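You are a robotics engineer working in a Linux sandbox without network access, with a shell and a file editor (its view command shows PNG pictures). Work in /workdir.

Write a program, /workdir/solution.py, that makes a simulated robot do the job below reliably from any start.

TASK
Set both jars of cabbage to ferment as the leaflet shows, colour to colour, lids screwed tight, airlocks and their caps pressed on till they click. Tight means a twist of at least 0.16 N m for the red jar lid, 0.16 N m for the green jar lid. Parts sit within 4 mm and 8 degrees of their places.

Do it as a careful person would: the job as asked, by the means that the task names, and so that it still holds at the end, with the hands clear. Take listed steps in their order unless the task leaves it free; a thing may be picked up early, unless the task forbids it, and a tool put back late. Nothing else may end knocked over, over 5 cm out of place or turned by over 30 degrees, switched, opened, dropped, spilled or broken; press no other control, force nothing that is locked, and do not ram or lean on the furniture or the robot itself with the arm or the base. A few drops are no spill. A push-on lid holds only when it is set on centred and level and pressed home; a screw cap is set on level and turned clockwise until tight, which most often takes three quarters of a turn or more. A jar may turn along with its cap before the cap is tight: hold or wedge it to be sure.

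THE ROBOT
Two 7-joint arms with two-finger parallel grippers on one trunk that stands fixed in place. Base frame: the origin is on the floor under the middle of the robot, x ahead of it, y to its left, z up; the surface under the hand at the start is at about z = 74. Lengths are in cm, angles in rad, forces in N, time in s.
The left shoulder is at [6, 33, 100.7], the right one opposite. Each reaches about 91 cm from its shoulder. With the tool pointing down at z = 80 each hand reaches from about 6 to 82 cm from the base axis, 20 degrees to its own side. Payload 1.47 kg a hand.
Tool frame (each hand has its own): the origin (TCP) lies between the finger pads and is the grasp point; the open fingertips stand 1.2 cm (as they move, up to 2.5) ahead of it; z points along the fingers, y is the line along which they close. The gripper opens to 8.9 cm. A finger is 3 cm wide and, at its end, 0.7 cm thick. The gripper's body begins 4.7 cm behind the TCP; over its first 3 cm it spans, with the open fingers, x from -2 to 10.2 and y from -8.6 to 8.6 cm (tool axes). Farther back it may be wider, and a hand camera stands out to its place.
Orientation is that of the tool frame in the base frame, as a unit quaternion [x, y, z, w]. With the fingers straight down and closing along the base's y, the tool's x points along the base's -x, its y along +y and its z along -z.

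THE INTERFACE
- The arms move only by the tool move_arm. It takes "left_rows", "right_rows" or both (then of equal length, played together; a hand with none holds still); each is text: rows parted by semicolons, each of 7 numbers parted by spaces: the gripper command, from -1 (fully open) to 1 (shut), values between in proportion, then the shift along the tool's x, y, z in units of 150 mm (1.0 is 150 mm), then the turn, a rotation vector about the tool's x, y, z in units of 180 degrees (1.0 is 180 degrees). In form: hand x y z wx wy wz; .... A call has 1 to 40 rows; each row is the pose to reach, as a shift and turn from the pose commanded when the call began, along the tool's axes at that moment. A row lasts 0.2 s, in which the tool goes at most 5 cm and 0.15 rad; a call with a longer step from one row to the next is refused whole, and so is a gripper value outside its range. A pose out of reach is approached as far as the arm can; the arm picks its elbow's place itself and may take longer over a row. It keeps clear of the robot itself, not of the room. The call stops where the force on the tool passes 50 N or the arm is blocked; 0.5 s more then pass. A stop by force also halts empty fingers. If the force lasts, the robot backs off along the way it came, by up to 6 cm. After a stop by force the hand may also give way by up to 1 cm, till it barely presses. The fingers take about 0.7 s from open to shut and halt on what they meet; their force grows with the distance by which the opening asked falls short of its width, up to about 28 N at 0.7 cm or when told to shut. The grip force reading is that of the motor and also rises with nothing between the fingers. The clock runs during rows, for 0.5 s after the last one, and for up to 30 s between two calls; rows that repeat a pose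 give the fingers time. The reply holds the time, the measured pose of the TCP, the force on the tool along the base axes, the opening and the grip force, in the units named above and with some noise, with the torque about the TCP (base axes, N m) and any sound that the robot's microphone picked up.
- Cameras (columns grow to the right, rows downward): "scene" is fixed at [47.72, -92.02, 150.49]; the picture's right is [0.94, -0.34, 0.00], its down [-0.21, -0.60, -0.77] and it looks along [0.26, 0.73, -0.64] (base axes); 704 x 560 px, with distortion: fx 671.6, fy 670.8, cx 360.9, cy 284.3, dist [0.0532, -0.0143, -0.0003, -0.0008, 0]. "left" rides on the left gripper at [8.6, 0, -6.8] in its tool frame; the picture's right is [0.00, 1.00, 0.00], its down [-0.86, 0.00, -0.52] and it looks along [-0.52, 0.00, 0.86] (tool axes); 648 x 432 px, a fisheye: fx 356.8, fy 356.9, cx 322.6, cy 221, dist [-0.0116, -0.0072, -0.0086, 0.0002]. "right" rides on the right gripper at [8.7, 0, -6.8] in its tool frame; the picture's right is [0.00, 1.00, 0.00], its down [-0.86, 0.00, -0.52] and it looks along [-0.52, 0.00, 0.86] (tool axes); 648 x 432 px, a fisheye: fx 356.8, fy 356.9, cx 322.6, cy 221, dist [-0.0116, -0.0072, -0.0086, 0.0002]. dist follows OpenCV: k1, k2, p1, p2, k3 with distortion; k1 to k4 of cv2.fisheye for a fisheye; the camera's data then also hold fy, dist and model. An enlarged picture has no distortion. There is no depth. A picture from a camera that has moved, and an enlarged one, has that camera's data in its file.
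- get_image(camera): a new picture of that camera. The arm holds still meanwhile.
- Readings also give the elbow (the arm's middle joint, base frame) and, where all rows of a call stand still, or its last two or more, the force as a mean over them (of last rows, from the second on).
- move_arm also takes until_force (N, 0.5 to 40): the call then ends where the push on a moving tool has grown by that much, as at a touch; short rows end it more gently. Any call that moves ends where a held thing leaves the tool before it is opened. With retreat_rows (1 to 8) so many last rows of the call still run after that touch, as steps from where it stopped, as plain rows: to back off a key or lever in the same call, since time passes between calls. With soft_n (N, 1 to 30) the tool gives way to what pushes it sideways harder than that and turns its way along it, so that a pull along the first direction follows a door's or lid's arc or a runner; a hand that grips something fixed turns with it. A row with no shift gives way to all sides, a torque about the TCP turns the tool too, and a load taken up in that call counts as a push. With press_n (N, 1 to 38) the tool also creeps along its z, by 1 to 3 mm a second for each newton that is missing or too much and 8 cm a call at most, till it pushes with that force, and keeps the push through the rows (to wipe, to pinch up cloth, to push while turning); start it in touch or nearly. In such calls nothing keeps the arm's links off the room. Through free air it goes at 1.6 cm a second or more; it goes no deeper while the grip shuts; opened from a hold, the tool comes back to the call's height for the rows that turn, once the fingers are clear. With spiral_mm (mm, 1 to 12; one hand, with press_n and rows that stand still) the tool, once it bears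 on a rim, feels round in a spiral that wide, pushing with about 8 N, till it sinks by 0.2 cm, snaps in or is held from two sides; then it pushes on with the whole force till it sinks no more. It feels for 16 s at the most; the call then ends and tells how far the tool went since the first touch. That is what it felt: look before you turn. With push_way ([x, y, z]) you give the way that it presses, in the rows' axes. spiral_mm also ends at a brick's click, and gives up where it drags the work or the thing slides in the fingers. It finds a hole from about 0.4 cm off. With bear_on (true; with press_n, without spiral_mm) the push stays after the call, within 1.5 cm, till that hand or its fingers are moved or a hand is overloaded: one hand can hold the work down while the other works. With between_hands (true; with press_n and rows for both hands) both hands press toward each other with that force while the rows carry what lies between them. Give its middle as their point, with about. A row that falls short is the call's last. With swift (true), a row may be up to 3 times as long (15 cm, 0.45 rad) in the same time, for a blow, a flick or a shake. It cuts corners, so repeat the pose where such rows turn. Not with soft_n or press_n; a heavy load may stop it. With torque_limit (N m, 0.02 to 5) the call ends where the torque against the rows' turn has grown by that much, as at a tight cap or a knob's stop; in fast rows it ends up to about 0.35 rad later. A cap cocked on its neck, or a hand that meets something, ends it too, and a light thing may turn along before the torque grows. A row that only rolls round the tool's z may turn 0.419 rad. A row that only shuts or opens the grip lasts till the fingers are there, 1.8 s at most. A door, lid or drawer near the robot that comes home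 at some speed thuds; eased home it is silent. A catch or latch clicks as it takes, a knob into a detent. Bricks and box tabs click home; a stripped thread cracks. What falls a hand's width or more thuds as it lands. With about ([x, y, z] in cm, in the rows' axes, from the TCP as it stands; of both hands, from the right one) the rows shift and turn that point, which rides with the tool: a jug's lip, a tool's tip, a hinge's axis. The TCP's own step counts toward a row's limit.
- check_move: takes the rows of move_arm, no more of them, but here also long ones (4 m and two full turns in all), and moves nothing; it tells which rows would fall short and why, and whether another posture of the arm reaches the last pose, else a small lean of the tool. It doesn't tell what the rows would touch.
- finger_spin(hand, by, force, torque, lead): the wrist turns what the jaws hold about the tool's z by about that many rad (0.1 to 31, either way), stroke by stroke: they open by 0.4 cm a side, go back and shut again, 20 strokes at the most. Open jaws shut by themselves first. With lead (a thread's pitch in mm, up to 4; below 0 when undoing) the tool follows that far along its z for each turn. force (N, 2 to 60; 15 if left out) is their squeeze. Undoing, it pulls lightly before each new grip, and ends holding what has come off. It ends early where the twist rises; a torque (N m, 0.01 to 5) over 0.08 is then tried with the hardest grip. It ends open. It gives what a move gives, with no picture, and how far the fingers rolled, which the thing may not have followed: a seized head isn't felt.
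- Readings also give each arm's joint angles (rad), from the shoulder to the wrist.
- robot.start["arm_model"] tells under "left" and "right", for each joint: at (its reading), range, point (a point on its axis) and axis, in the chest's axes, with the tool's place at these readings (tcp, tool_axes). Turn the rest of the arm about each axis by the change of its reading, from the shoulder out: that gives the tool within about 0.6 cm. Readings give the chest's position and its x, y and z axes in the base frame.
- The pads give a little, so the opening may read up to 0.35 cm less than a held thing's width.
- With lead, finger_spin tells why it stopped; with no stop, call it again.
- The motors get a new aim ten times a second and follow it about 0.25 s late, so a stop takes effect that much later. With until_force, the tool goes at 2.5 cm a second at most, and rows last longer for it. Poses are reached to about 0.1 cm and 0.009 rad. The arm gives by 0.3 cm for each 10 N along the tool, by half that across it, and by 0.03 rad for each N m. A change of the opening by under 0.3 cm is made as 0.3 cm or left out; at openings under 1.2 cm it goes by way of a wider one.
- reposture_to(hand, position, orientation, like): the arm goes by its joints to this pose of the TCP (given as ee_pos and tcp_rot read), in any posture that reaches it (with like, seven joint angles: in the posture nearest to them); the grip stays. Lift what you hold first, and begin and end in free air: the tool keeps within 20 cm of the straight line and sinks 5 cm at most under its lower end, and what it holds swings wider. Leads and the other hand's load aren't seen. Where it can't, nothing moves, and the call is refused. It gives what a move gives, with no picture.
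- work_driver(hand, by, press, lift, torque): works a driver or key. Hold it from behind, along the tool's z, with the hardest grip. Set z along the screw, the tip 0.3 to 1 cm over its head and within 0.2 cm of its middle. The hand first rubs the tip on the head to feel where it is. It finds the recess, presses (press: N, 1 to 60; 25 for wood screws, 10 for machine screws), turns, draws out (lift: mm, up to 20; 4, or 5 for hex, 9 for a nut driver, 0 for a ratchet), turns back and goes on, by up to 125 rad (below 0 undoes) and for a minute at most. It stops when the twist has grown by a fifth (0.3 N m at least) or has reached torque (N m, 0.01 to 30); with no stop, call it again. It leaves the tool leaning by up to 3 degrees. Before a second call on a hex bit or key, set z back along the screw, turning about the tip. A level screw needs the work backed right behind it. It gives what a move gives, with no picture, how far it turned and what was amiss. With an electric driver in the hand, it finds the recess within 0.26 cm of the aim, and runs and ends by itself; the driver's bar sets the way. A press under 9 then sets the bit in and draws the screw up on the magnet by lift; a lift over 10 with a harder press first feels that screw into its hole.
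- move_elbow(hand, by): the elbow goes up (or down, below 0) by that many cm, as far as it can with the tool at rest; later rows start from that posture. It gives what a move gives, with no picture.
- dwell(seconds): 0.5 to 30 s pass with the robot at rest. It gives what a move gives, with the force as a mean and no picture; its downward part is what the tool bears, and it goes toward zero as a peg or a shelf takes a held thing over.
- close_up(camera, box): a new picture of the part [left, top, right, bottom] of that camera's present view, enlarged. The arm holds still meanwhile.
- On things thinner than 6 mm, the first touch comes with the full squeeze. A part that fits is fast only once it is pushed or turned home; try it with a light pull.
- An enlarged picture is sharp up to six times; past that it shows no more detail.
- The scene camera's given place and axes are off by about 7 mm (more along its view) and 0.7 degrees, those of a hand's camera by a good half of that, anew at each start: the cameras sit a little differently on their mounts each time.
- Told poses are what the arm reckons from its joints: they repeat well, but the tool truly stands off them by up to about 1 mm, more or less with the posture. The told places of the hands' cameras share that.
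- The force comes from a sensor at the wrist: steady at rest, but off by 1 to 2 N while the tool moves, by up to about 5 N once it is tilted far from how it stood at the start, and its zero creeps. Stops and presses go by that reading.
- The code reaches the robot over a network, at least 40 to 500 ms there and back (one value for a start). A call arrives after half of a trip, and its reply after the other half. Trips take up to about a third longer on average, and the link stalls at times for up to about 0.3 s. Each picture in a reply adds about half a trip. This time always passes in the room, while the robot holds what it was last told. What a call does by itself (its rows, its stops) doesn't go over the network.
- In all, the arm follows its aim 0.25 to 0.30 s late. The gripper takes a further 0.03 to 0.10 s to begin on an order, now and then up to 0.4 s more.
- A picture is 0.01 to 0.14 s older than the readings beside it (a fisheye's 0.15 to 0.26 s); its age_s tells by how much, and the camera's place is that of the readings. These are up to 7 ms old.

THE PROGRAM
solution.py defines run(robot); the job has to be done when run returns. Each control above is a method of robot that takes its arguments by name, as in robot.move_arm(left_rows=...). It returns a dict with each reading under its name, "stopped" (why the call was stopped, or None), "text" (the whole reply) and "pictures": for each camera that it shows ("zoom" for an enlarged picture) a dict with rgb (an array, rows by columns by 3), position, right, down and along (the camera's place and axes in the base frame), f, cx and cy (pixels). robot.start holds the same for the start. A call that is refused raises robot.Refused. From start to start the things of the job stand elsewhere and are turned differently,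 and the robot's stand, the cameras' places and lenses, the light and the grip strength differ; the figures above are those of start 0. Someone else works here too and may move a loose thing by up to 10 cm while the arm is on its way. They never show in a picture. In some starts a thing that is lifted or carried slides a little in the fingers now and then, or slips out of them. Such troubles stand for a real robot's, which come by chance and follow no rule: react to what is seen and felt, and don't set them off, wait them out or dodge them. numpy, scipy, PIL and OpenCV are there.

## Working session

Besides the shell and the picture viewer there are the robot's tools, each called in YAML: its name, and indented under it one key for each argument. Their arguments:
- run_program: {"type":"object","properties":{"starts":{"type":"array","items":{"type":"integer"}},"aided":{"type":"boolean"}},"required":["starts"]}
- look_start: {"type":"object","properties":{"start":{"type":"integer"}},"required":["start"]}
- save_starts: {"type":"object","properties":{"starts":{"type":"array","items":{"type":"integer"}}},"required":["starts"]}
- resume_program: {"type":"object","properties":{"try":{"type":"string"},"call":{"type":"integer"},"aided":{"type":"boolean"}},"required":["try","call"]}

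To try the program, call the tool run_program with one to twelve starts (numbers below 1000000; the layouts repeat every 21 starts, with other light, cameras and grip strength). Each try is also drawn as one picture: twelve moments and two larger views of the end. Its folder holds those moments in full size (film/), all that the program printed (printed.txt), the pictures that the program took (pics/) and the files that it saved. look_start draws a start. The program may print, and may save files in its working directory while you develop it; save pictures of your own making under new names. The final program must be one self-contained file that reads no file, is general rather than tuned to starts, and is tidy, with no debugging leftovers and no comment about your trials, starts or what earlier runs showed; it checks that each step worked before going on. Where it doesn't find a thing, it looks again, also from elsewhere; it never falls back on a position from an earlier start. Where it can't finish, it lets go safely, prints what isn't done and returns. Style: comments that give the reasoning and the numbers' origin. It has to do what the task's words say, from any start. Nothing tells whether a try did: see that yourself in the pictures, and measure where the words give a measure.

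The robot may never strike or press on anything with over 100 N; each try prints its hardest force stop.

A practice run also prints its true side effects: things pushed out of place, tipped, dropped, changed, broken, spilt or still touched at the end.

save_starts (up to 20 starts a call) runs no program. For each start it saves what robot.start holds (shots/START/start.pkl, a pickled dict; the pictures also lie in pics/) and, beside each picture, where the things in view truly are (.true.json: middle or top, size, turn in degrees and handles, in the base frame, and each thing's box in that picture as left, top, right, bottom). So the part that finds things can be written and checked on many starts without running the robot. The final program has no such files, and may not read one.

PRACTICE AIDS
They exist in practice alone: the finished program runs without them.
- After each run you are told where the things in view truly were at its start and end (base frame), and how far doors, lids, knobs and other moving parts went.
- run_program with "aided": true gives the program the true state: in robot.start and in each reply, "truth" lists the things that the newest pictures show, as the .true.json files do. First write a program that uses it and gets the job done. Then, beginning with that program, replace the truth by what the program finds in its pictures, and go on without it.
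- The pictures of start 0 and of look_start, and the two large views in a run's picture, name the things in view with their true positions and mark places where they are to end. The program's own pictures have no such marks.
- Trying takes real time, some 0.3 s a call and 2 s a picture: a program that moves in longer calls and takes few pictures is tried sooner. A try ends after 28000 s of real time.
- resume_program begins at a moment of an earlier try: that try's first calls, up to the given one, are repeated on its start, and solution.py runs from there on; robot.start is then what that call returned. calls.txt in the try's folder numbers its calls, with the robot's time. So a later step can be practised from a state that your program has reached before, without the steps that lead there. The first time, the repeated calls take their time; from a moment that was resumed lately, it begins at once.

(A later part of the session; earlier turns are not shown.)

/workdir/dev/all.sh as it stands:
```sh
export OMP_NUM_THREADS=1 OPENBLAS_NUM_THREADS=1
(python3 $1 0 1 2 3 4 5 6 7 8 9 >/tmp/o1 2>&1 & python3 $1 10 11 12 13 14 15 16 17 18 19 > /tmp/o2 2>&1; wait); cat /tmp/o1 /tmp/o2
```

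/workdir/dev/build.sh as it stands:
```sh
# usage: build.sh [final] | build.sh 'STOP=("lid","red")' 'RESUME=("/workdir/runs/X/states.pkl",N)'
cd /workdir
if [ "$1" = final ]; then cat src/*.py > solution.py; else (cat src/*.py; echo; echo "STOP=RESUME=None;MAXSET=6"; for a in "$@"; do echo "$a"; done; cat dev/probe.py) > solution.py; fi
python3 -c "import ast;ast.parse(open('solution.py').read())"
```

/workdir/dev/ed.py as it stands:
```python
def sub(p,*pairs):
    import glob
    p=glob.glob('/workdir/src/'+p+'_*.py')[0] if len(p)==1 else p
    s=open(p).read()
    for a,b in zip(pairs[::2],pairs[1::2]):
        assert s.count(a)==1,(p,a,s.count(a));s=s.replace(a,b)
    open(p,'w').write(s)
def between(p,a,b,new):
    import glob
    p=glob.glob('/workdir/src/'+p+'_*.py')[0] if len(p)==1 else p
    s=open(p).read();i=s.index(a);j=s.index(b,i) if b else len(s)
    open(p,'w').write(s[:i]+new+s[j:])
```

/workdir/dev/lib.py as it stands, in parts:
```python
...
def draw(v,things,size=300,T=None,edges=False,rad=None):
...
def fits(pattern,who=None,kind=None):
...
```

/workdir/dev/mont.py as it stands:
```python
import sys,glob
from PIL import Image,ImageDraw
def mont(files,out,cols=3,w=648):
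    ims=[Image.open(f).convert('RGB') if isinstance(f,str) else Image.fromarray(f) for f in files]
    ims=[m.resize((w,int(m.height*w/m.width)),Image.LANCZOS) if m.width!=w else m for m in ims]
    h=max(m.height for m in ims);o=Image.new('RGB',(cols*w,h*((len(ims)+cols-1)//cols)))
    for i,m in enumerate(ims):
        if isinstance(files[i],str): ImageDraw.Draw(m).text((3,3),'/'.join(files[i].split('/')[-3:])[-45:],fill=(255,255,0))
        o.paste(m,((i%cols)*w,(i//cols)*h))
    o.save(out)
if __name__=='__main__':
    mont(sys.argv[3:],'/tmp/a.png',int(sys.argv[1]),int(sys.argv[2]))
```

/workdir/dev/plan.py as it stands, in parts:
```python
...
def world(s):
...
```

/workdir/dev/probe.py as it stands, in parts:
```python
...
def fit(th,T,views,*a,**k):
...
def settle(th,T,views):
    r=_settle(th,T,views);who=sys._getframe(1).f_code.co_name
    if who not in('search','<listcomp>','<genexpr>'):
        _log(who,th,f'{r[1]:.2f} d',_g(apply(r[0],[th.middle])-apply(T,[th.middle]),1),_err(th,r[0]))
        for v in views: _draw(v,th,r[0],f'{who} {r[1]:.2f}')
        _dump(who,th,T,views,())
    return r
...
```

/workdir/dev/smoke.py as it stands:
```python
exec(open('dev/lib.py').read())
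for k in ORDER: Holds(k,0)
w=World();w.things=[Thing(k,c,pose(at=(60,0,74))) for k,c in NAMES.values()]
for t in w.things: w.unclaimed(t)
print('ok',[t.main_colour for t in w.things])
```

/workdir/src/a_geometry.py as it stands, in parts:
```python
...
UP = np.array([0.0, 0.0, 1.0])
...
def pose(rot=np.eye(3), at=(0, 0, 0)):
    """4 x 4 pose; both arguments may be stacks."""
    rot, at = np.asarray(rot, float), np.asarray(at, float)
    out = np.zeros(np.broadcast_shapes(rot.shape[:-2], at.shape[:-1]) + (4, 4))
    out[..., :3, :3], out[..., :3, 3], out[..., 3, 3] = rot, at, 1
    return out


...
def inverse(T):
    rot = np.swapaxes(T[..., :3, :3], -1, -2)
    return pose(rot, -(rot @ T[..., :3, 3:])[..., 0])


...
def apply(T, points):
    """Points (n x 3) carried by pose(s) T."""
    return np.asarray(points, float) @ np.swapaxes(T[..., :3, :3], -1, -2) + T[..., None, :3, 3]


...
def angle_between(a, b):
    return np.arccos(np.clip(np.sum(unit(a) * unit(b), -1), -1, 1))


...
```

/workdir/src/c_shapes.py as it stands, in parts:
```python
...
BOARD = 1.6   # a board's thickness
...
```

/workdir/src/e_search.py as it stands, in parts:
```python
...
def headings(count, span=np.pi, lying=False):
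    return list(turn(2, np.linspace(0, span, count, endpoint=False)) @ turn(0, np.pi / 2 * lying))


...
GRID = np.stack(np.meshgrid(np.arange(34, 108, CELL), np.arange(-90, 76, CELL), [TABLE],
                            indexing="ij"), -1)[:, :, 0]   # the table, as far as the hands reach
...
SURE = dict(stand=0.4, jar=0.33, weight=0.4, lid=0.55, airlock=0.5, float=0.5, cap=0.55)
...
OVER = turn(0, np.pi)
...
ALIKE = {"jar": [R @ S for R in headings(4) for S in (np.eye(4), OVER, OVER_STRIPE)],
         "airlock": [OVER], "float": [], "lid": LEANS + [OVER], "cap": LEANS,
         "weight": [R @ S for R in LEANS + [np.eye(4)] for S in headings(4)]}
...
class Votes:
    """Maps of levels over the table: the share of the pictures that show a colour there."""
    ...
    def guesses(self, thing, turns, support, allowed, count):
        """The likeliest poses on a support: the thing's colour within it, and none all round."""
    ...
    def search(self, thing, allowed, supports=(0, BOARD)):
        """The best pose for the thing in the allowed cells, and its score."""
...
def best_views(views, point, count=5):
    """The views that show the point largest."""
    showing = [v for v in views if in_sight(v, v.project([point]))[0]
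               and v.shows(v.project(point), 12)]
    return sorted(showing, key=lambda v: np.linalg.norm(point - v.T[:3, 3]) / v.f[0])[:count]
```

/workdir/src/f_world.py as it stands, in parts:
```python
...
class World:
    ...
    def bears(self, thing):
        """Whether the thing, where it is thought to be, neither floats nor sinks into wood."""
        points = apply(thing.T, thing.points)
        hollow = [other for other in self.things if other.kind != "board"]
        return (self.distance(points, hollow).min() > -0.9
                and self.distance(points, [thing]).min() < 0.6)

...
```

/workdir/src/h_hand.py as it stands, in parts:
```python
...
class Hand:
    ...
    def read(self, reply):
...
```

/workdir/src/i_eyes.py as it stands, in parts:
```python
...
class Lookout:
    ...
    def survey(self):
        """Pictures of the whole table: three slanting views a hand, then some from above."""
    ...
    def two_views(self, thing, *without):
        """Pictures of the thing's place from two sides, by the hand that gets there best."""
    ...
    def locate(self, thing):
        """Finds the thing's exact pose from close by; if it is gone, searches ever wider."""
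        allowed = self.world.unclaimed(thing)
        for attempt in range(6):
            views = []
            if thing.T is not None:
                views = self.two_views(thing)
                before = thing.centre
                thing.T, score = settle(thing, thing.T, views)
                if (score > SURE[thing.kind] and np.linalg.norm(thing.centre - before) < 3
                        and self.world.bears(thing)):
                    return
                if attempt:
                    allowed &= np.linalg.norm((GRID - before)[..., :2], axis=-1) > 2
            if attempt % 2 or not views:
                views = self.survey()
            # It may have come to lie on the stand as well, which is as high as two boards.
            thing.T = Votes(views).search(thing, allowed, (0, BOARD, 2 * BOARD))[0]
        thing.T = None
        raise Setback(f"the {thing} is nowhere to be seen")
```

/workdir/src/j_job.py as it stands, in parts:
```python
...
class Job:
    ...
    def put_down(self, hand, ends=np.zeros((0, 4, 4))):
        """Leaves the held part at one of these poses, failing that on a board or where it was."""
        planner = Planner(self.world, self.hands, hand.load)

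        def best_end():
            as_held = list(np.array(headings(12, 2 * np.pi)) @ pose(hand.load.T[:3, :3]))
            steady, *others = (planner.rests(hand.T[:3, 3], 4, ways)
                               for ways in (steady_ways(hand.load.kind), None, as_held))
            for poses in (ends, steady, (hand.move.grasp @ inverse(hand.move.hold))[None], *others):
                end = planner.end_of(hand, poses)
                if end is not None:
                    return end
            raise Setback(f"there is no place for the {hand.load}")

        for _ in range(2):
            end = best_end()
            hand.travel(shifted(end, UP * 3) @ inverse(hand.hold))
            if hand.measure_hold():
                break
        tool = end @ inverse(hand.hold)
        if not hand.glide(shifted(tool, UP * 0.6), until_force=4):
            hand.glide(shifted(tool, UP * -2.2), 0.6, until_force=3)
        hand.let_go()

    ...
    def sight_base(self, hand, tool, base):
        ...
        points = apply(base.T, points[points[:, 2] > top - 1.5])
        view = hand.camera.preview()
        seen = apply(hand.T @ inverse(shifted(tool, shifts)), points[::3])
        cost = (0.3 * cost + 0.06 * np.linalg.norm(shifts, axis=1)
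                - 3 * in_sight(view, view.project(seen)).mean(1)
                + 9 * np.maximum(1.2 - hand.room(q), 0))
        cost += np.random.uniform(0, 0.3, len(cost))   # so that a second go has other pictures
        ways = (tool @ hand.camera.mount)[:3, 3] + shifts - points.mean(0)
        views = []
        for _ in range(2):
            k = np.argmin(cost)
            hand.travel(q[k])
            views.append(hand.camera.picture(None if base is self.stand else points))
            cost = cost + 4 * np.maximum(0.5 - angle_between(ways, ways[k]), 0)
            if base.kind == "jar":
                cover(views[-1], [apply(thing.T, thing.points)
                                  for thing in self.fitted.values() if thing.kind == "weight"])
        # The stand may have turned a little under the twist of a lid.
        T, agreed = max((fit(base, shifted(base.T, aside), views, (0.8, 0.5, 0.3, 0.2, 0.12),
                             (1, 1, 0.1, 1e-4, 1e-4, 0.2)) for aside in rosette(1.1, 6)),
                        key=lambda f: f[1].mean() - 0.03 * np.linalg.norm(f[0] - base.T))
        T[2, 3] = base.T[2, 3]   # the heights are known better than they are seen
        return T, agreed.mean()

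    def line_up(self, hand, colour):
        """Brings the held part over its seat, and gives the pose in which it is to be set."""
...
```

```bash
cd /workdir && python3 - <<'E'
exec(open('dev/lib.py').read())
fs=sorted(glob.glob('runs/028_start94/o*weight*'))[7:19]
mont([cv2.imread(f)[...,::-1] for f in fs],'/tmp/m.png',6,240)
E
sed -n 36,200p src/g_plan.py
```

```text
class Holds:
    """All ways of holding a part: the tool's poses in the part's frame, with their data."""

    def __init__(self, kind, slack):
        thing, rows = Thing(kind, T=np.eye(4)), []
        over = thing.pivot @ OVER @ inverse(thing.pivot)
        leans = np.radians([-7, 7, *range(-90, 91, 15)])
        for (spin, width, low, cost), lean in product(GRIPS[thing.kind], leans):
            # Leaning pads get their lowest corner onto the axis, but on a slim part they
            # must end short of its far side, or it could not be taken off the table lying.
            past = 1.5 + 0.7 * abs(np.sin(2 * lean)) * (thing.kind != "jar")
            if thing.kind == "airlock" or (thing.kind == "float" and low < 2):
                past = width / 2 - 0.3
            tip = (np.sign(lean) * (past - 1.5 * np.cos(lean)), 0, low + 1.5 * abs(np.sin(lean)))
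            tool = (turn(2, np.radians(spin)) @ pose(at=tip) @ turn(1, -lean) @ OVER
                    @ pose(at=(0, 0, -tip_ahead(width))))
            # Only an upright tool fits in a jar's neck or can turn a lid.
            final = {"weight": abs(lean) < 0.2 and width < 1, "lid": lean == 0, "float": low > 2}
            rows.append((tool, width, cost + 0.3 * abs(lean), final.get(thing.kind, True)))
            if width > 1:
                rows.append((over @ tool, width, cost + 0.8, thing.kind in ("jar", "airlock")))
        if thing.kind == "airlock":   # end to end, for one that lies across the arm's reach
            rows += [(pose(at=thing.middle) @ turn(0, side * np.pi / 2)
                      @ pose(at=(x, 0, 0.8 - tip_ahead(7.1))), 7.1, 1.5, False)
                     for side in (1, -1) for x in (-0.6, 0, 0.6)]
        self.tool, self.width, self.cost, self.final = map(np.array, zip(*rows))
        self.opening = np.minimum(self.width + np.where(self.width > 1, 1.6, 0.8) + slack, OPEN)
        self.spheres = np.array(list(map(hand_spheres, self.opening, self.width)))
        # How far the tool has to draw back for the fingertips to clear the part.
        self.back = tip_ahead(self.width) - apply(inverse(self.tool), thing.points)[..., 2].min(1)
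        gaps = thing.distance(apply(self.tool, self.spheres[..., :3]).reshape(-1, 3))
        self.cost[np.any(gaps.reshape(len(rows), -1) < self.spheres[..., 3] + 0.2, 1)] = np.inf


Move = namedtuple("Move", "hand grasp hold width opening back ends final cost")


class Planner:
    """Chooses the hand and the hold for a part, with stops on a board if no one hold will do.

    With a `skew` the fingers come at the part that much askew and swing it round as they close.
    """

    def __init__(self, world, hands, thing, skew=0.0, without=()):
        self.world, self.hands, self.thing = world, hands, thing
        self.without = (thing, *without)
        self.holds = Holds(thing.kind, 6 * skew)
        # Turns about the part's axis that leave it as it is; labels and handles count.
        self.turns = np.array(headings(2 if thing.kind in ("jar", "weight") else 48, 2 * np.pi))
        self.skews = np.array([nudge([0, 0, 0, skew * np.cos(a), 0, skew * np.sin(a)])
                               for a in np.arange(8 if skew else 1) * np.pi / 4])

    def effort(self, hand, tools, index, base=None):
        """Cost of tool poses, with the holds of these indices, on the table or over a base.

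        The hand must be able both to draw back from the part and to rise with it.
        """
        seat, holds = SEATS[self.thing.kind], self.holds
        back, lift = (STANDOFF, 3.0) if base is None else (0.2, seat.rim - seat.set + 0.8)
        without = self.without + ((base,) if self.thing.kind == "weight" else ())   # it is hollow
        cost = np.where((np.abs(tools[:, 2, 1]) < 0.7) & (tools[:, 2, 2] < 0.3)
                        & (apply(tools, [CAMERA[:3]])[:, 0, 2] > TABLE + CAMERA[3]),
                        np.abs(tools[:, 2, 1]) + holds.cost[index] / 2, np.inf)
        if self.thing.kind == "jar":   # its 5 N act 6 cm over its foot, and would swing it round
            lever = tools @ (inverse(holds.tool[index]) @ [0, 0, 6, 1] - [0, 0, 0.7, 1])[..., None]
            cost += 0.4 * np.maximum(np.linalg.norm(lever[:, :2, 0], axis=1) - 1, 0) ** 3
        for shift in (0, -tools[:, :3, 2] * (holds.back[index, None] + back), UP * lift):
            moved, alive = shifted(tools, shift), np.flatnonzero(np.isfinite(cost))
            for some in np.array_split(alive, 1 + len(alive) // 4000):
                q, strain = hand.arm.solve(moved[some])
                cost[some] += strain / 3
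                q, some = q[np.isfinite(strain)], some[np.isfinite(strain)]
                gaps = self.world.gaps(hand.arm, q, holds.spheres[index[some]], without)
                crowding = np.sum(np.maximum(1.2 - gaps, 0) ** 2, 1)
                cost[some] += np.where(gaps.min(1) > 0.12, 0.05 * crowding, np.inf)
        return cost

    def table(self, poses, wanted, base=None, skews=np.eye(4)[None]):
        """By pose, hand and hold: the cost of holding the part there, and the tool's pose."""
        cost = np.full((len(poses), *wanted.shape), np.inf)
        best = np.zeros((*cost.shape, 4, 4), np.float32)
        for (h, hand), (p, T) in product(enumerate(self.hands), enumerate(poses)):
            index = np.flatnonzero(wanted[h])
            if len(index):
                tools = T @ self.turns @ self.holds.tool[index, None, None] @ skews[:, None]
                tools = tools.reshape(len(index), -1, 4, 4)
                each = self.effort(hand, tools.reshape(-1, 4, 4), np.repeat(index, tools.shape[1]),
                                   base).reshape(len(index), -1)
                cost[p, h, index] = each.min(1)
                best[p, h, index] = tools[np.arange(len(index)), each.argmin(1)]
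        return cost, best

    def rests(self, near, count=2, ways=None):
        """Poses in which the part could be left on a board, at the best few spots of each."""
        thing = self.thing
        spins = {grip[0] for grip in GRIPS[thing.kind]}
        ways = ways or steady_ways(thing.kind) * (thing.kind != "airlock") + [
            R @ turn(2, np.radians(spin)) for R in headings(12, 2 * np.pi, True) for spin in spins]
        ways = np.array(ways) @ inverse(thing.pivot)
        ways[:, 2, 3] -= apply(ways, thing.points)[..., 2].min(1)
        boards = [other for other in self.world.known() if other.kind == "board"]
        poses = []
        for board in boards:
            spots = apply(board.T, list(product((-7, 0, 7), (-9, -4, 0, 4, 9), [BOARD])))
            spots = spots[spots[:, 0] < board.T[0, 3] + 3]   # the far part has a hole
            room = self.world.distance(spots + UP * 2, (thing, *boards), table=False)
            cost = 0.2 * np.linalg.norm(spots - near, axis=1) - np.minimum(room, 9)
            poses += [shifted(ways, spot) for spot in spots[np.argsort(cost)[:count]]]
        poses = np.reshape(poses, (-1, 4, 4))
        shadows = apply(poses, thing.points[::5]) * (1 - UP) + UP * (TABLE + 2.5)
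        return poses[self.world.distance(shadows, (thing, *boards), table=False).min(1) > 1.5]

    def takes(self):
        """By hand and hold: the cost of taking the part from where it is, and the tool's pose."""
        every = np.tile(np.isfinite(self.holds.cost), (len(self.hands), 1))
        (cost,), (tools,) = self.table(self.thing.T[None], every, skews=self.skews)
        return cost, tools

    def first_move(self, goals, base=None):
        """The first move on the cheapest way to one of the goals, or None.

        With a base the goals are the part's seat on it, otherwise places to leave it.
        """
        thing, holds = self.thing, self.holds
        every = np.tile(np.isfinite(holds.cost), (len(self.hands), 1))
        take, grasps = self.takes()
        leave = self.table(goals, every & holds.final if base else np.isfinite(take), base)[0]
        put = leave.min(0, initial=np.inf)
        total, ends = take + put, goals
        if total.min() > take.min() + put.min() + REGRASP:
            rests = self.rests(goals[0, :3, 3])
            detour = REGRASP + 0.02 * np.linalg.norm(rests[:, :2, 3] - goals[0, :2, 3], axis=1)
            if thing.kind not in ("jar", "airlock"):   # on their rims these may roll
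                detour += 3 * (rests[:, 2, 2] < 0.5)
            likely = [cost < np.sort(cost, None)[16] for cost in (take, put)]
            for wanted in (likely[0] | likely[1], every):
                there, onward = self.table(rests, wanted)[0], put
                for _ in range(3):   # enough to right a part that lies upside down
                    by_way = there + (detour + np.min(there + onward, (1, 2)))[:, None, None]
                    onward = np.minimum(put, by_way.min(0, initial=np.inf))
                if np.min(take + onward) < total.min():
                    total, ends, leave = take + onward, rests, by_way
                if np.isfinite(total.min()):
                    break
        if not np.isfinite(total.min()):
            return None
        h, g = np.unravel_index(np.argmin(total), total.shape)
        final = ends is goals and base is not None
        return Move(self.hands[h], grasps[h, g].astype(float), holds.tool[g], holds.width[g],
                    holds.opening[g], holds.back[g],
                    ends if final else ends[[np.argmin(leave[:, h, g])]], final, total.min())

    def end_of(self, hand, ends, base=None):
        """The best of these poses for the part as the hand now holds it, or None."""
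        poses = (ends[:, None] @ self.turns).reshape(-1, 4, 4)
        tools = poses @ inverse(hand.hold)
        unlike = np.abs(self.holds.width - hand.width) + np.linalg.norm(
            self.holds.tool[:, 2] - inverse(hand.hold)[2], axis=1)
        index = np.argmin(np.where(np.isfinite(self.holds.cost), unlike, np.inf))
        cost = self.effort(hand, tools, np.full(len(tools), index), base)
        cost += 0.1 * np.abs(hand.arm.solve(tools)[0] - hand.q).max(1, initial=0)
        return poses[np.argmin(cost)] if np.isfinite(cost.min(initial=np.inf)) else None
```

View /tmp/m.png

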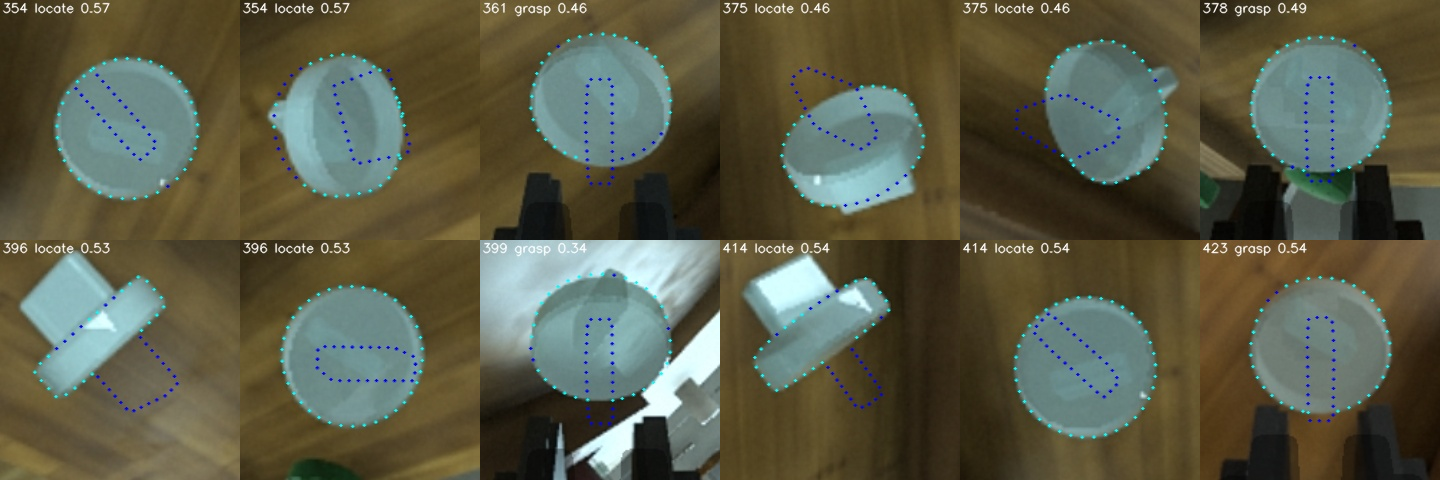

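```bash
cd /workdir && python3 - <<'E'
exec(open('dev/ed.py').read())
sub('e','''    for _ in range(2):
        trials = [(T, agreed)] + [fit(thing, T @ thing.pivot @ R @ inverse(thing.pivot), views,
                                      (0.9, 0.6, 0.3, 0.2)) for R in ALIKE[thing.kind]]
''','''    for _ in range(2):
        turns = ALIKE[thing.kind]
        if thing.kind == "weight" and T[2, 2] < 0.85:   # it may be propped up by its own handle
            turns = turns + [OVER @ R for R in headings(4)]
        trials = [(T, agreed)] + [fit(thing, T @ thing.pivot @ R @ inverse(thing.pivot), views,
                                      (0.9, 0.6, 0.3, 0.2)) for R in turns]
''')
E
cat > dev/wt.py <<'E'
exec(open('dev/lib.py').read())
n=0
for pat in (('028_*',),('025_*','023_*'))[int(sys.argv[1])>0]:
  for d in fits(pat,'locate','weight'):
    th,t=d['thing'],d['true']
    if t is None: continue
    T,s=settle(th,th.T,d['views']);n+=1;tilt=np.degrees(angle_between(T[:3,2],UP));e=np.linalg.norm(apply(T,[th.middle])[0]-t['centre'])
    if e>.5 or abs(tilt-t['tilt'])>6 or t['tilt']>28: print(d['run'],d['n'],'%.2f e %.2f tilt %.0f true %d'%(s,e,tilt,t['tilt']))
print(n)
E
time bash dev/all.sh dev/wt.py;  bash dev/build.sh 'RESUME=("/workdir/runs/028_start94/states.pkl",126)' 'STOP=("weight","green")'
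```

```text
028_start84 113 0.00 e 7.51 tilt 31 true 0
028_start89 86 0.72 e 0.13 tilt 28 true 29
028_start92 87 0.74 e 0.12 tilt 37 true 37
028_start92 118 0.00 e 8.25 tilt 32 true 0
028_start93 87 0.72 e 0.17 tilt 34 true 34
028_start93 131 0.69 e 0.15 tilt 36 true 36
028_start94 130 0.11 e 7.66 tilt 37 true 133
028_start94 135 0.08 e 55.00 tilt 14 true 133
028_start94 163 0.96 e 0.11 tilt 133 true 133
028_start94 175 0.95 e 0.11 tilt 134 true 133
028_start94 188 0.96 e 0.11 tilt 133 true 133
028_start94 199 0.91 e 0.10 tilt 134 true 133
028_start94 212 0.96 e 0.18 tilt 134 true 133
028_start94 225 0.93 e 0.16 tilt 133 true 133
39
025_start72 89 0.69 e 0.17 tilt 34 true 34
025_start72 134 0.67 e 0.08 tilt 38 true 37
025_start75 114 0.74 e 0.17 tilt 33 true 33
025_start76 94 0.11 e 3.52 tilt 45 true 0
025_start76 99 0.00 e 9.68 tilt 32 true 0
025_start79 129 0.04 e 6.25 tilt 44 true 0
025_start79 133 0.02 e 16.39 tilt 124 true 0
025_start79 192 0.00 e 9.29 tilt 32 true 0
025_start79 196 0.14 e 40.43 tilt 100 true 0
025_start80 105 0.76 e 0.08 tilt 34 true 33
025_start82 133 0.80 e 0.24 tilt 41 true 41
023_start60 126 0.00 e 10.85 tilt 32 true 0
023_start65 146 0.08 e 2.94 tilt 59 true 0
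023_start65 150 0.00 e 33.07 tilt 121 true 0
023_start66 138 0.07 e 3.33 tilt 21 true 0
023_start68 85 0.66 e 0.16 tilt 30 true 29
023_start71 86 0.73 e 0.09 tilt 36 true 37
71
real	0m12.098s
user	0m18.954s
sys	0m0.415s
```

resume_program:
  try: "028_start94"
  call: 126
  aided: true

```text
start 94: the program ran to its end; ended at 456 s after 93 calls; force stops 0; side effects: none; picture: runs/029_start94/film.png
truly, at the start (base frame, cm): jar stand middle [63.7, 6.6, 75.6], turned -81.0 degrees; red cabbage jar middle [71.0, 59.1, 77.0], turned -176.0 degrees; glass weight middle [73.4, 31.6, 77.1], turned 125.0 degrees; airlock float middle [61.9, 35.9, 77.5], turned -88.0 degrees; white cabbage jar middle [70.0, -12.7, 82.4], turned -15.0 degrees; glass weight middle [45.6, 0.3, 75.5], turned -134.0 degrees; airlock float middle [64.5, -23.5, 77.5], turned -90.0 degrees; red jar lid middle [50.8, -14.0, 76.9], turned 61.0 degrees; red airlock middle [81.0, 39.2, 75.6], turned -108.0 degrees; red airlock cap middle [76.9, -39.5, 74.7], turned 47.0 degrees; green jar lid middle [46.8, 33.6, 76.9], turned 66.0 degrees; green airlock middle [45.9, -30.8, 75.8], turned -149.0 degrees; green airlock cap middle [44.9, 17.5, 74.7], turned -126.0 degrees; fermenting set left board middle [60.9, 35.9, 74.8], turned -88.0 degrees; fermenting set right board middle [63.5, -23.5, 74.8], turned -90.0 degrees; fermenting set leaflet middle [94.5, 8.6, 87.3], turned -80.0 degrees
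truly, at the end (base frame, cm): jar stand middle [63.8, 6.6, 75.6], turned -82.0 degrees; red cabbage jar middle [63.0, 12.8, 82.0], turned 99.0 degrees; glass weight middle [73.4, 31.6, 77.1], turned 125.0 degrees; airlock float middle [61.9, 35.9, 77.5], turned -88.0 degrees; white cabbage jar middle [64.7, 0.4, 82.0], turned -82.0 degrees; glass weight middle [63.1, 12.7, 87.0], turned 159.0 degrees; airlock float middle [64.5, -23.5, 77.5], turned -90.0 degrees; red jar lid middle [50.8, -14.0, 76.9], turned 61.0 degrees; red airlock middle [81.0, 39.2, 75.6], turned -108.0 degrees; red airlock cap middle [76.9, -39.5, 74.7], turned 47.0 degrees; green jar lid middle [46.8, 33.6, 76.9], turned 66.0 degrees; green airlock middle [45.9, -30.8, 75.8], turned -149.0 degrees; green airlock cap middle [44.9, 17.5, 74.7], turned -126.0 degrees; fermenting set left board middle [60.9, 35.9, 74.8], turned -88.0 degrees; fermenting set leaflet middle [94.5, 8.6, 87.3], turned -80.0 degrees; fermenting set right board middle [63.5, -23.5, 74.8], turned -90.0 degrees
```

```bash
cd /workdir && grep -v "  \. " runs/029_start94/log.txt | cut -c1-140
```

```text
283 c127 ==== STEP weight red
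287 c131 locate weight 0.16 d -2.4 -0.6 -0.6 at 53.4 10.4 78.0 t49 err 1.80 2.23 2.63 t133
297 c136 locate weight 0.00 d -0.5 0.1 -0.1 at 43.8 -43.1 79.8 t32 err -7.83 -51.26 4.40 t133
357 c164 locate weight 0.96 d -0.0 0.0 -0.0 at 51.6 8.2 75.3 t134 err 0.01 -0.03 -0.09 t133
357 c164 PLAN weight left tilt 29 hold -105 w4.4 open 6.0 final False cost 15.0
366 c168 grasp weight 0.95 n36 d -0.03 0.04 -0.00 r0.1 at 51.6 8.2 75.3 t134 err -0.02 0.01 -0.09 t133
378 c175 measure_hold weight 0.91 n27 d 0.10 -0.03 0.04 r1.8 at 56.7 27.9 80.8 t91 err 0.09 -0.12 -0.00 t93
387 c179 ==== STEP weight red
392 c183 locate weight 0.86 d -0.3 0.2 -0.1 at 56.3 28.1 77.8 t90 err 0.10 -0.05 -0.01 t90
392 c183 PLAN weight left tilt 75 hold -15 w4.4 open 6.0 final False cost 6.4
398 c185 grasp weight 0.57 n57 d -0.00 -0.04 -0.11 r0.5 at 56.3 28.1 77.7 t90 err 0.11 -0.10 -0.13 t90
409 c192 measure_hold weight 0.76 n52 d -0.02 -0.11 0.05 r0.8 at 61.1 28.7 80.2 t0 err 0.07 -0.09 0.08 t0
418 c196 ==== STEP weight red
423 c200 locate weight 0.65 d 0.1 -0.1 -0.0 at 61.1 28.8 77.1 t0 err 0.08 -0.09 0.05 t0
423 c200 PLAN weight left tilt 0 hold 0 w0.8 open 1.6 final True cost 0.0
427 c203 grasp weight 0.66 n64 d -0.06 0.02 0.01 r0.1 at 61.0 28.8 77.2 t0 err 0.02 -0.07 0.06 t0
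440 c211 sight_base red jar 0.48 n247 d 0.01 0.10 0.08 r0.5 at 63.0 12.7 82.1 t0 err 0.03 -0.11 0.13 t0
440 c213 measure_hold weight 0.84 n37 d -0.07 -0.04 0.02 r0.5 at 64.9 18.4 91.2 t0 err -0.05 -0.02 0.03 t0
455 c219 sits weight 0.76 n61 d 0.03 -0.08 0.04 r1.7 at 63.1 12.6 87.1 t0 err -0.05 -0.08 0.09 t0
455 c219 END cpu 18
```

```bash
cd /workdir && cat > /tmp/v.py <<'E'
exec(open('dev/lib.py').read())
ims=[]
for run,n in(('029_start94',131),('028_start94',130)):
  for d in fits(run,'locate','weight'):
    if d['n']!=n: continue
    V=d['views'];th=d['thing'];vo=Votes(V);al=np.ones(GRID.shape[:2],bool)
    for sup in(0,1.6,3.2):
        for T in vo.guesses(th,headings(1),sup,al,5): print(sup,T[:3,3],'%.2f'%fit(th,T,V,(1.2,.8,.5,.3))[1].mean(),'%.2f'%settle(th,T,best_views(V,T[:3,3]))[1])
    th.T=pose(at=d['true']['centre'])
    ims+=[draw(v,th,0) for v in V]
mont(ims,'/tmp/m.png',2,560)
E
python3 /tmp/v.py
```

```text
0 [51.5  7.5 74. ] 0.46 0.47
0 [83.  26.5 74. ] 0.23 0.39
0 [ 65.5 -34.   74. ] 0.14 0.32
0 [86.   2.5 74. ] 0.12 0.58
0 [ 42.5 -37.   74. ] 0.16 0.24
1.6 [52.   7.5 75.6] 0.45 0.46
1.6 [34.   4.  75.6] 0.10 0.21
1.6 [ 65.  -30.   75.6] 0.14 0.31
1.6 [81.  24.5 75.6] 0.22 0.38
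1.6 [84.5  4.  75.6] 0.15 0.44
3.2 [52.5  7.5 77.2] 0.40 0.45
3.2 [ 43.5 -46.5  77.2] 0.57 0.61
3.2 [79.5 22.5 77.2] 0.24 0.00
3.2 [ 41.5 -56.   77.2] 0.29 0.00
3.2 [ 65.  -25.5  77.2] 0.15 0.36
0 [51.5  7.5 74. ] 0.46 0.49
0 [ 65.5 -34.5  74. ] 0.13 0.31
0 [86.5  2.5 74. ] 0.12 0.51
0 [ 42.5 -37.   74. ] 0.19 0.24
0 [83.  26.5 74. ] 0.24 0.36
1.6 [52.   8.  75.6] 0.48 0.47
1.6 [34.   4.  75.6] 0.08 0.20
1.6 [ 65.  -30.   75.6] 0.15 0.32
1.6 [84.5  4.  75.6] 0.17 0.39
1.6 [ 44.  -33.   75.6] 0.16 0.27
3.2 [52.5  8.  77.2] 0.42 0.47
3.2 [ 43.  -46.5  77.2] 0.55 0.55
3.2 [ 65.  -25.5  77.2] 0.14 0.38
3.2 [82.5  5.  77.2] 0.13 0.61
3.2 [ 45.  -28.5  77.2] 0.16 0.22
```

View /tmp/m.png

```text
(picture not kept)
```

```bash
cd /workdir && python3 - <<'E'
exec(open('dev/ed.py').read())
between('i','''            views = []
            if thing.T is not None:''','''        thing.T = None
''','''            views = []
            if thing.T is not None:
                views = self.two_views(thing)
                before = thing.centre
                thing.T, score = settle(thing, thing.T, views)
                if (score > SURE[thing.kind] and np.linalg.norm(thing.centre - before) < 3
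                        and self.world.bears(thing)):
                    return
                away = np.linalg.norm((GRID - before)[..., :2], axis=-1)
                if attempt:
                    allowed &= away > 2
                cells = allowed & (away < 20)   # beyond that, a part is a speck in these pictures
            if attempt % 2 or not views:
                views, cells = self.survey(), allowed
            # It may have come to lie on the stand as well, which is as high as two boards.
            thing.T = Votes(views).search(thing, cells, (0, BOARD, 2 * BOARD))[0]
''')
sub('e','''    for _ in range(2):
        turns = ALIKE''','''    for _ in range(3):
        turns = ALIKE''')
E
cat > /tmp/v.py <<'E'
exec(open('dev/lib.py').read())
for run in('029_start94','028_start94'):
  for d in fits(run,'locate','weight'):
    if not d['true'] or d['true']['tilt']<80: continue
    V=d['views'];th=d['thing'];al=np.linalg.norm((GRID-th.centre)[...,:2],axis=-1)<20
    T,s=Votes(V).search(th,al,(0,1.6,3.2))
    if T is not None: print(run,d['n'],'%.2f'%s,apply(T,[th.middle])[0]-d['true']['centre'],'%.0f'%np.degrees(angle_between(T[:3,2],UP)),d['true']['tilt'])
E
python3 /tmp/v.py
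```

```text
029_start94 131 0.47 [ 0.494 -0.454  1.185] 24 133
029_start94 136 0.14 [-16.989 -36.284   4.237] 53 133
029_start94 164 0.96 [ 0.005 -0.034 -0.095] 134 133
029_start94 183 0.64 [17.206  3.617 -0.231] 10 90
028_start94 130 0.49 [ 0.098 -0.403  1.25 ] 11 133
028_start94 135 0.35 [ -1.446 -64.409   3.001] 15 133
028_start94 163 0.96 [ 0.007 -0.016 -0.106] 134 133
028_start94 175 0.95 [-0.016  0.02  -0.106] 134 133
028_start94 188 0.96 [ 0.056 -0.05  -0.077] 133 133
028_start94 199 0.92 [ 0.04  -0.067 -0.067] 134 133
028_start94 212 0.97 [-0.036 -0.037 -0.177] 134 133
028_start94 225 0.94 [-0.088 -0.057 -0.129] 133 133
```

```bash
cd /workdir && python3 dev/smoke.py && bash dev/build.sh && cp -r src backup/src_030; sed -n 95,125p src/i_eyes.py
```

```text
ok ['red', 'purple', 'pale', 'grey', 'grey', 'red', 'green', 'red', 'green', 'red', 'green', 'board', 'board', 'paper']
                views.append(hand.camera.picture())
                self.lately.append((centre, ways[k]))
        return views

    def locate(self, thing):
        """Finds the thing's exact pose from close by; if it is gone, searches ever wider."""
        allowed = self.world.unclaimed(thing)
        for attempt in range(6):
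            views = []
            if thing.T is not None:
                views = self.two_views(thing)
                before = thing.centre
                thing.T, score = settle(thing, thing.T, views)
                if (score > SURE[thing.kind] and np.linalg.norm(thing.centre - before) < 3
                        and self.world.bears(thing)):
                    return
                away = np.linalg.norm((GRID - before)[..., :2], axis=-1)
                if attempt:
                    allowed &= away > 2
                cells = allowed & (away < 20)   # beyond that, a part is a speck in these pictures
            if attempt % 2 or not views:
                views, cells = self.survey(), allowed
            # It may have come to lie on the stand as well, which is as high as two boards.
            thing.T = Votes(views).search(thing, cells, (0, BOARD, 2 * BOARD))[0]
        thing.T = None
        raise Setback(f"the {thing} is nowhere to be seen")
```

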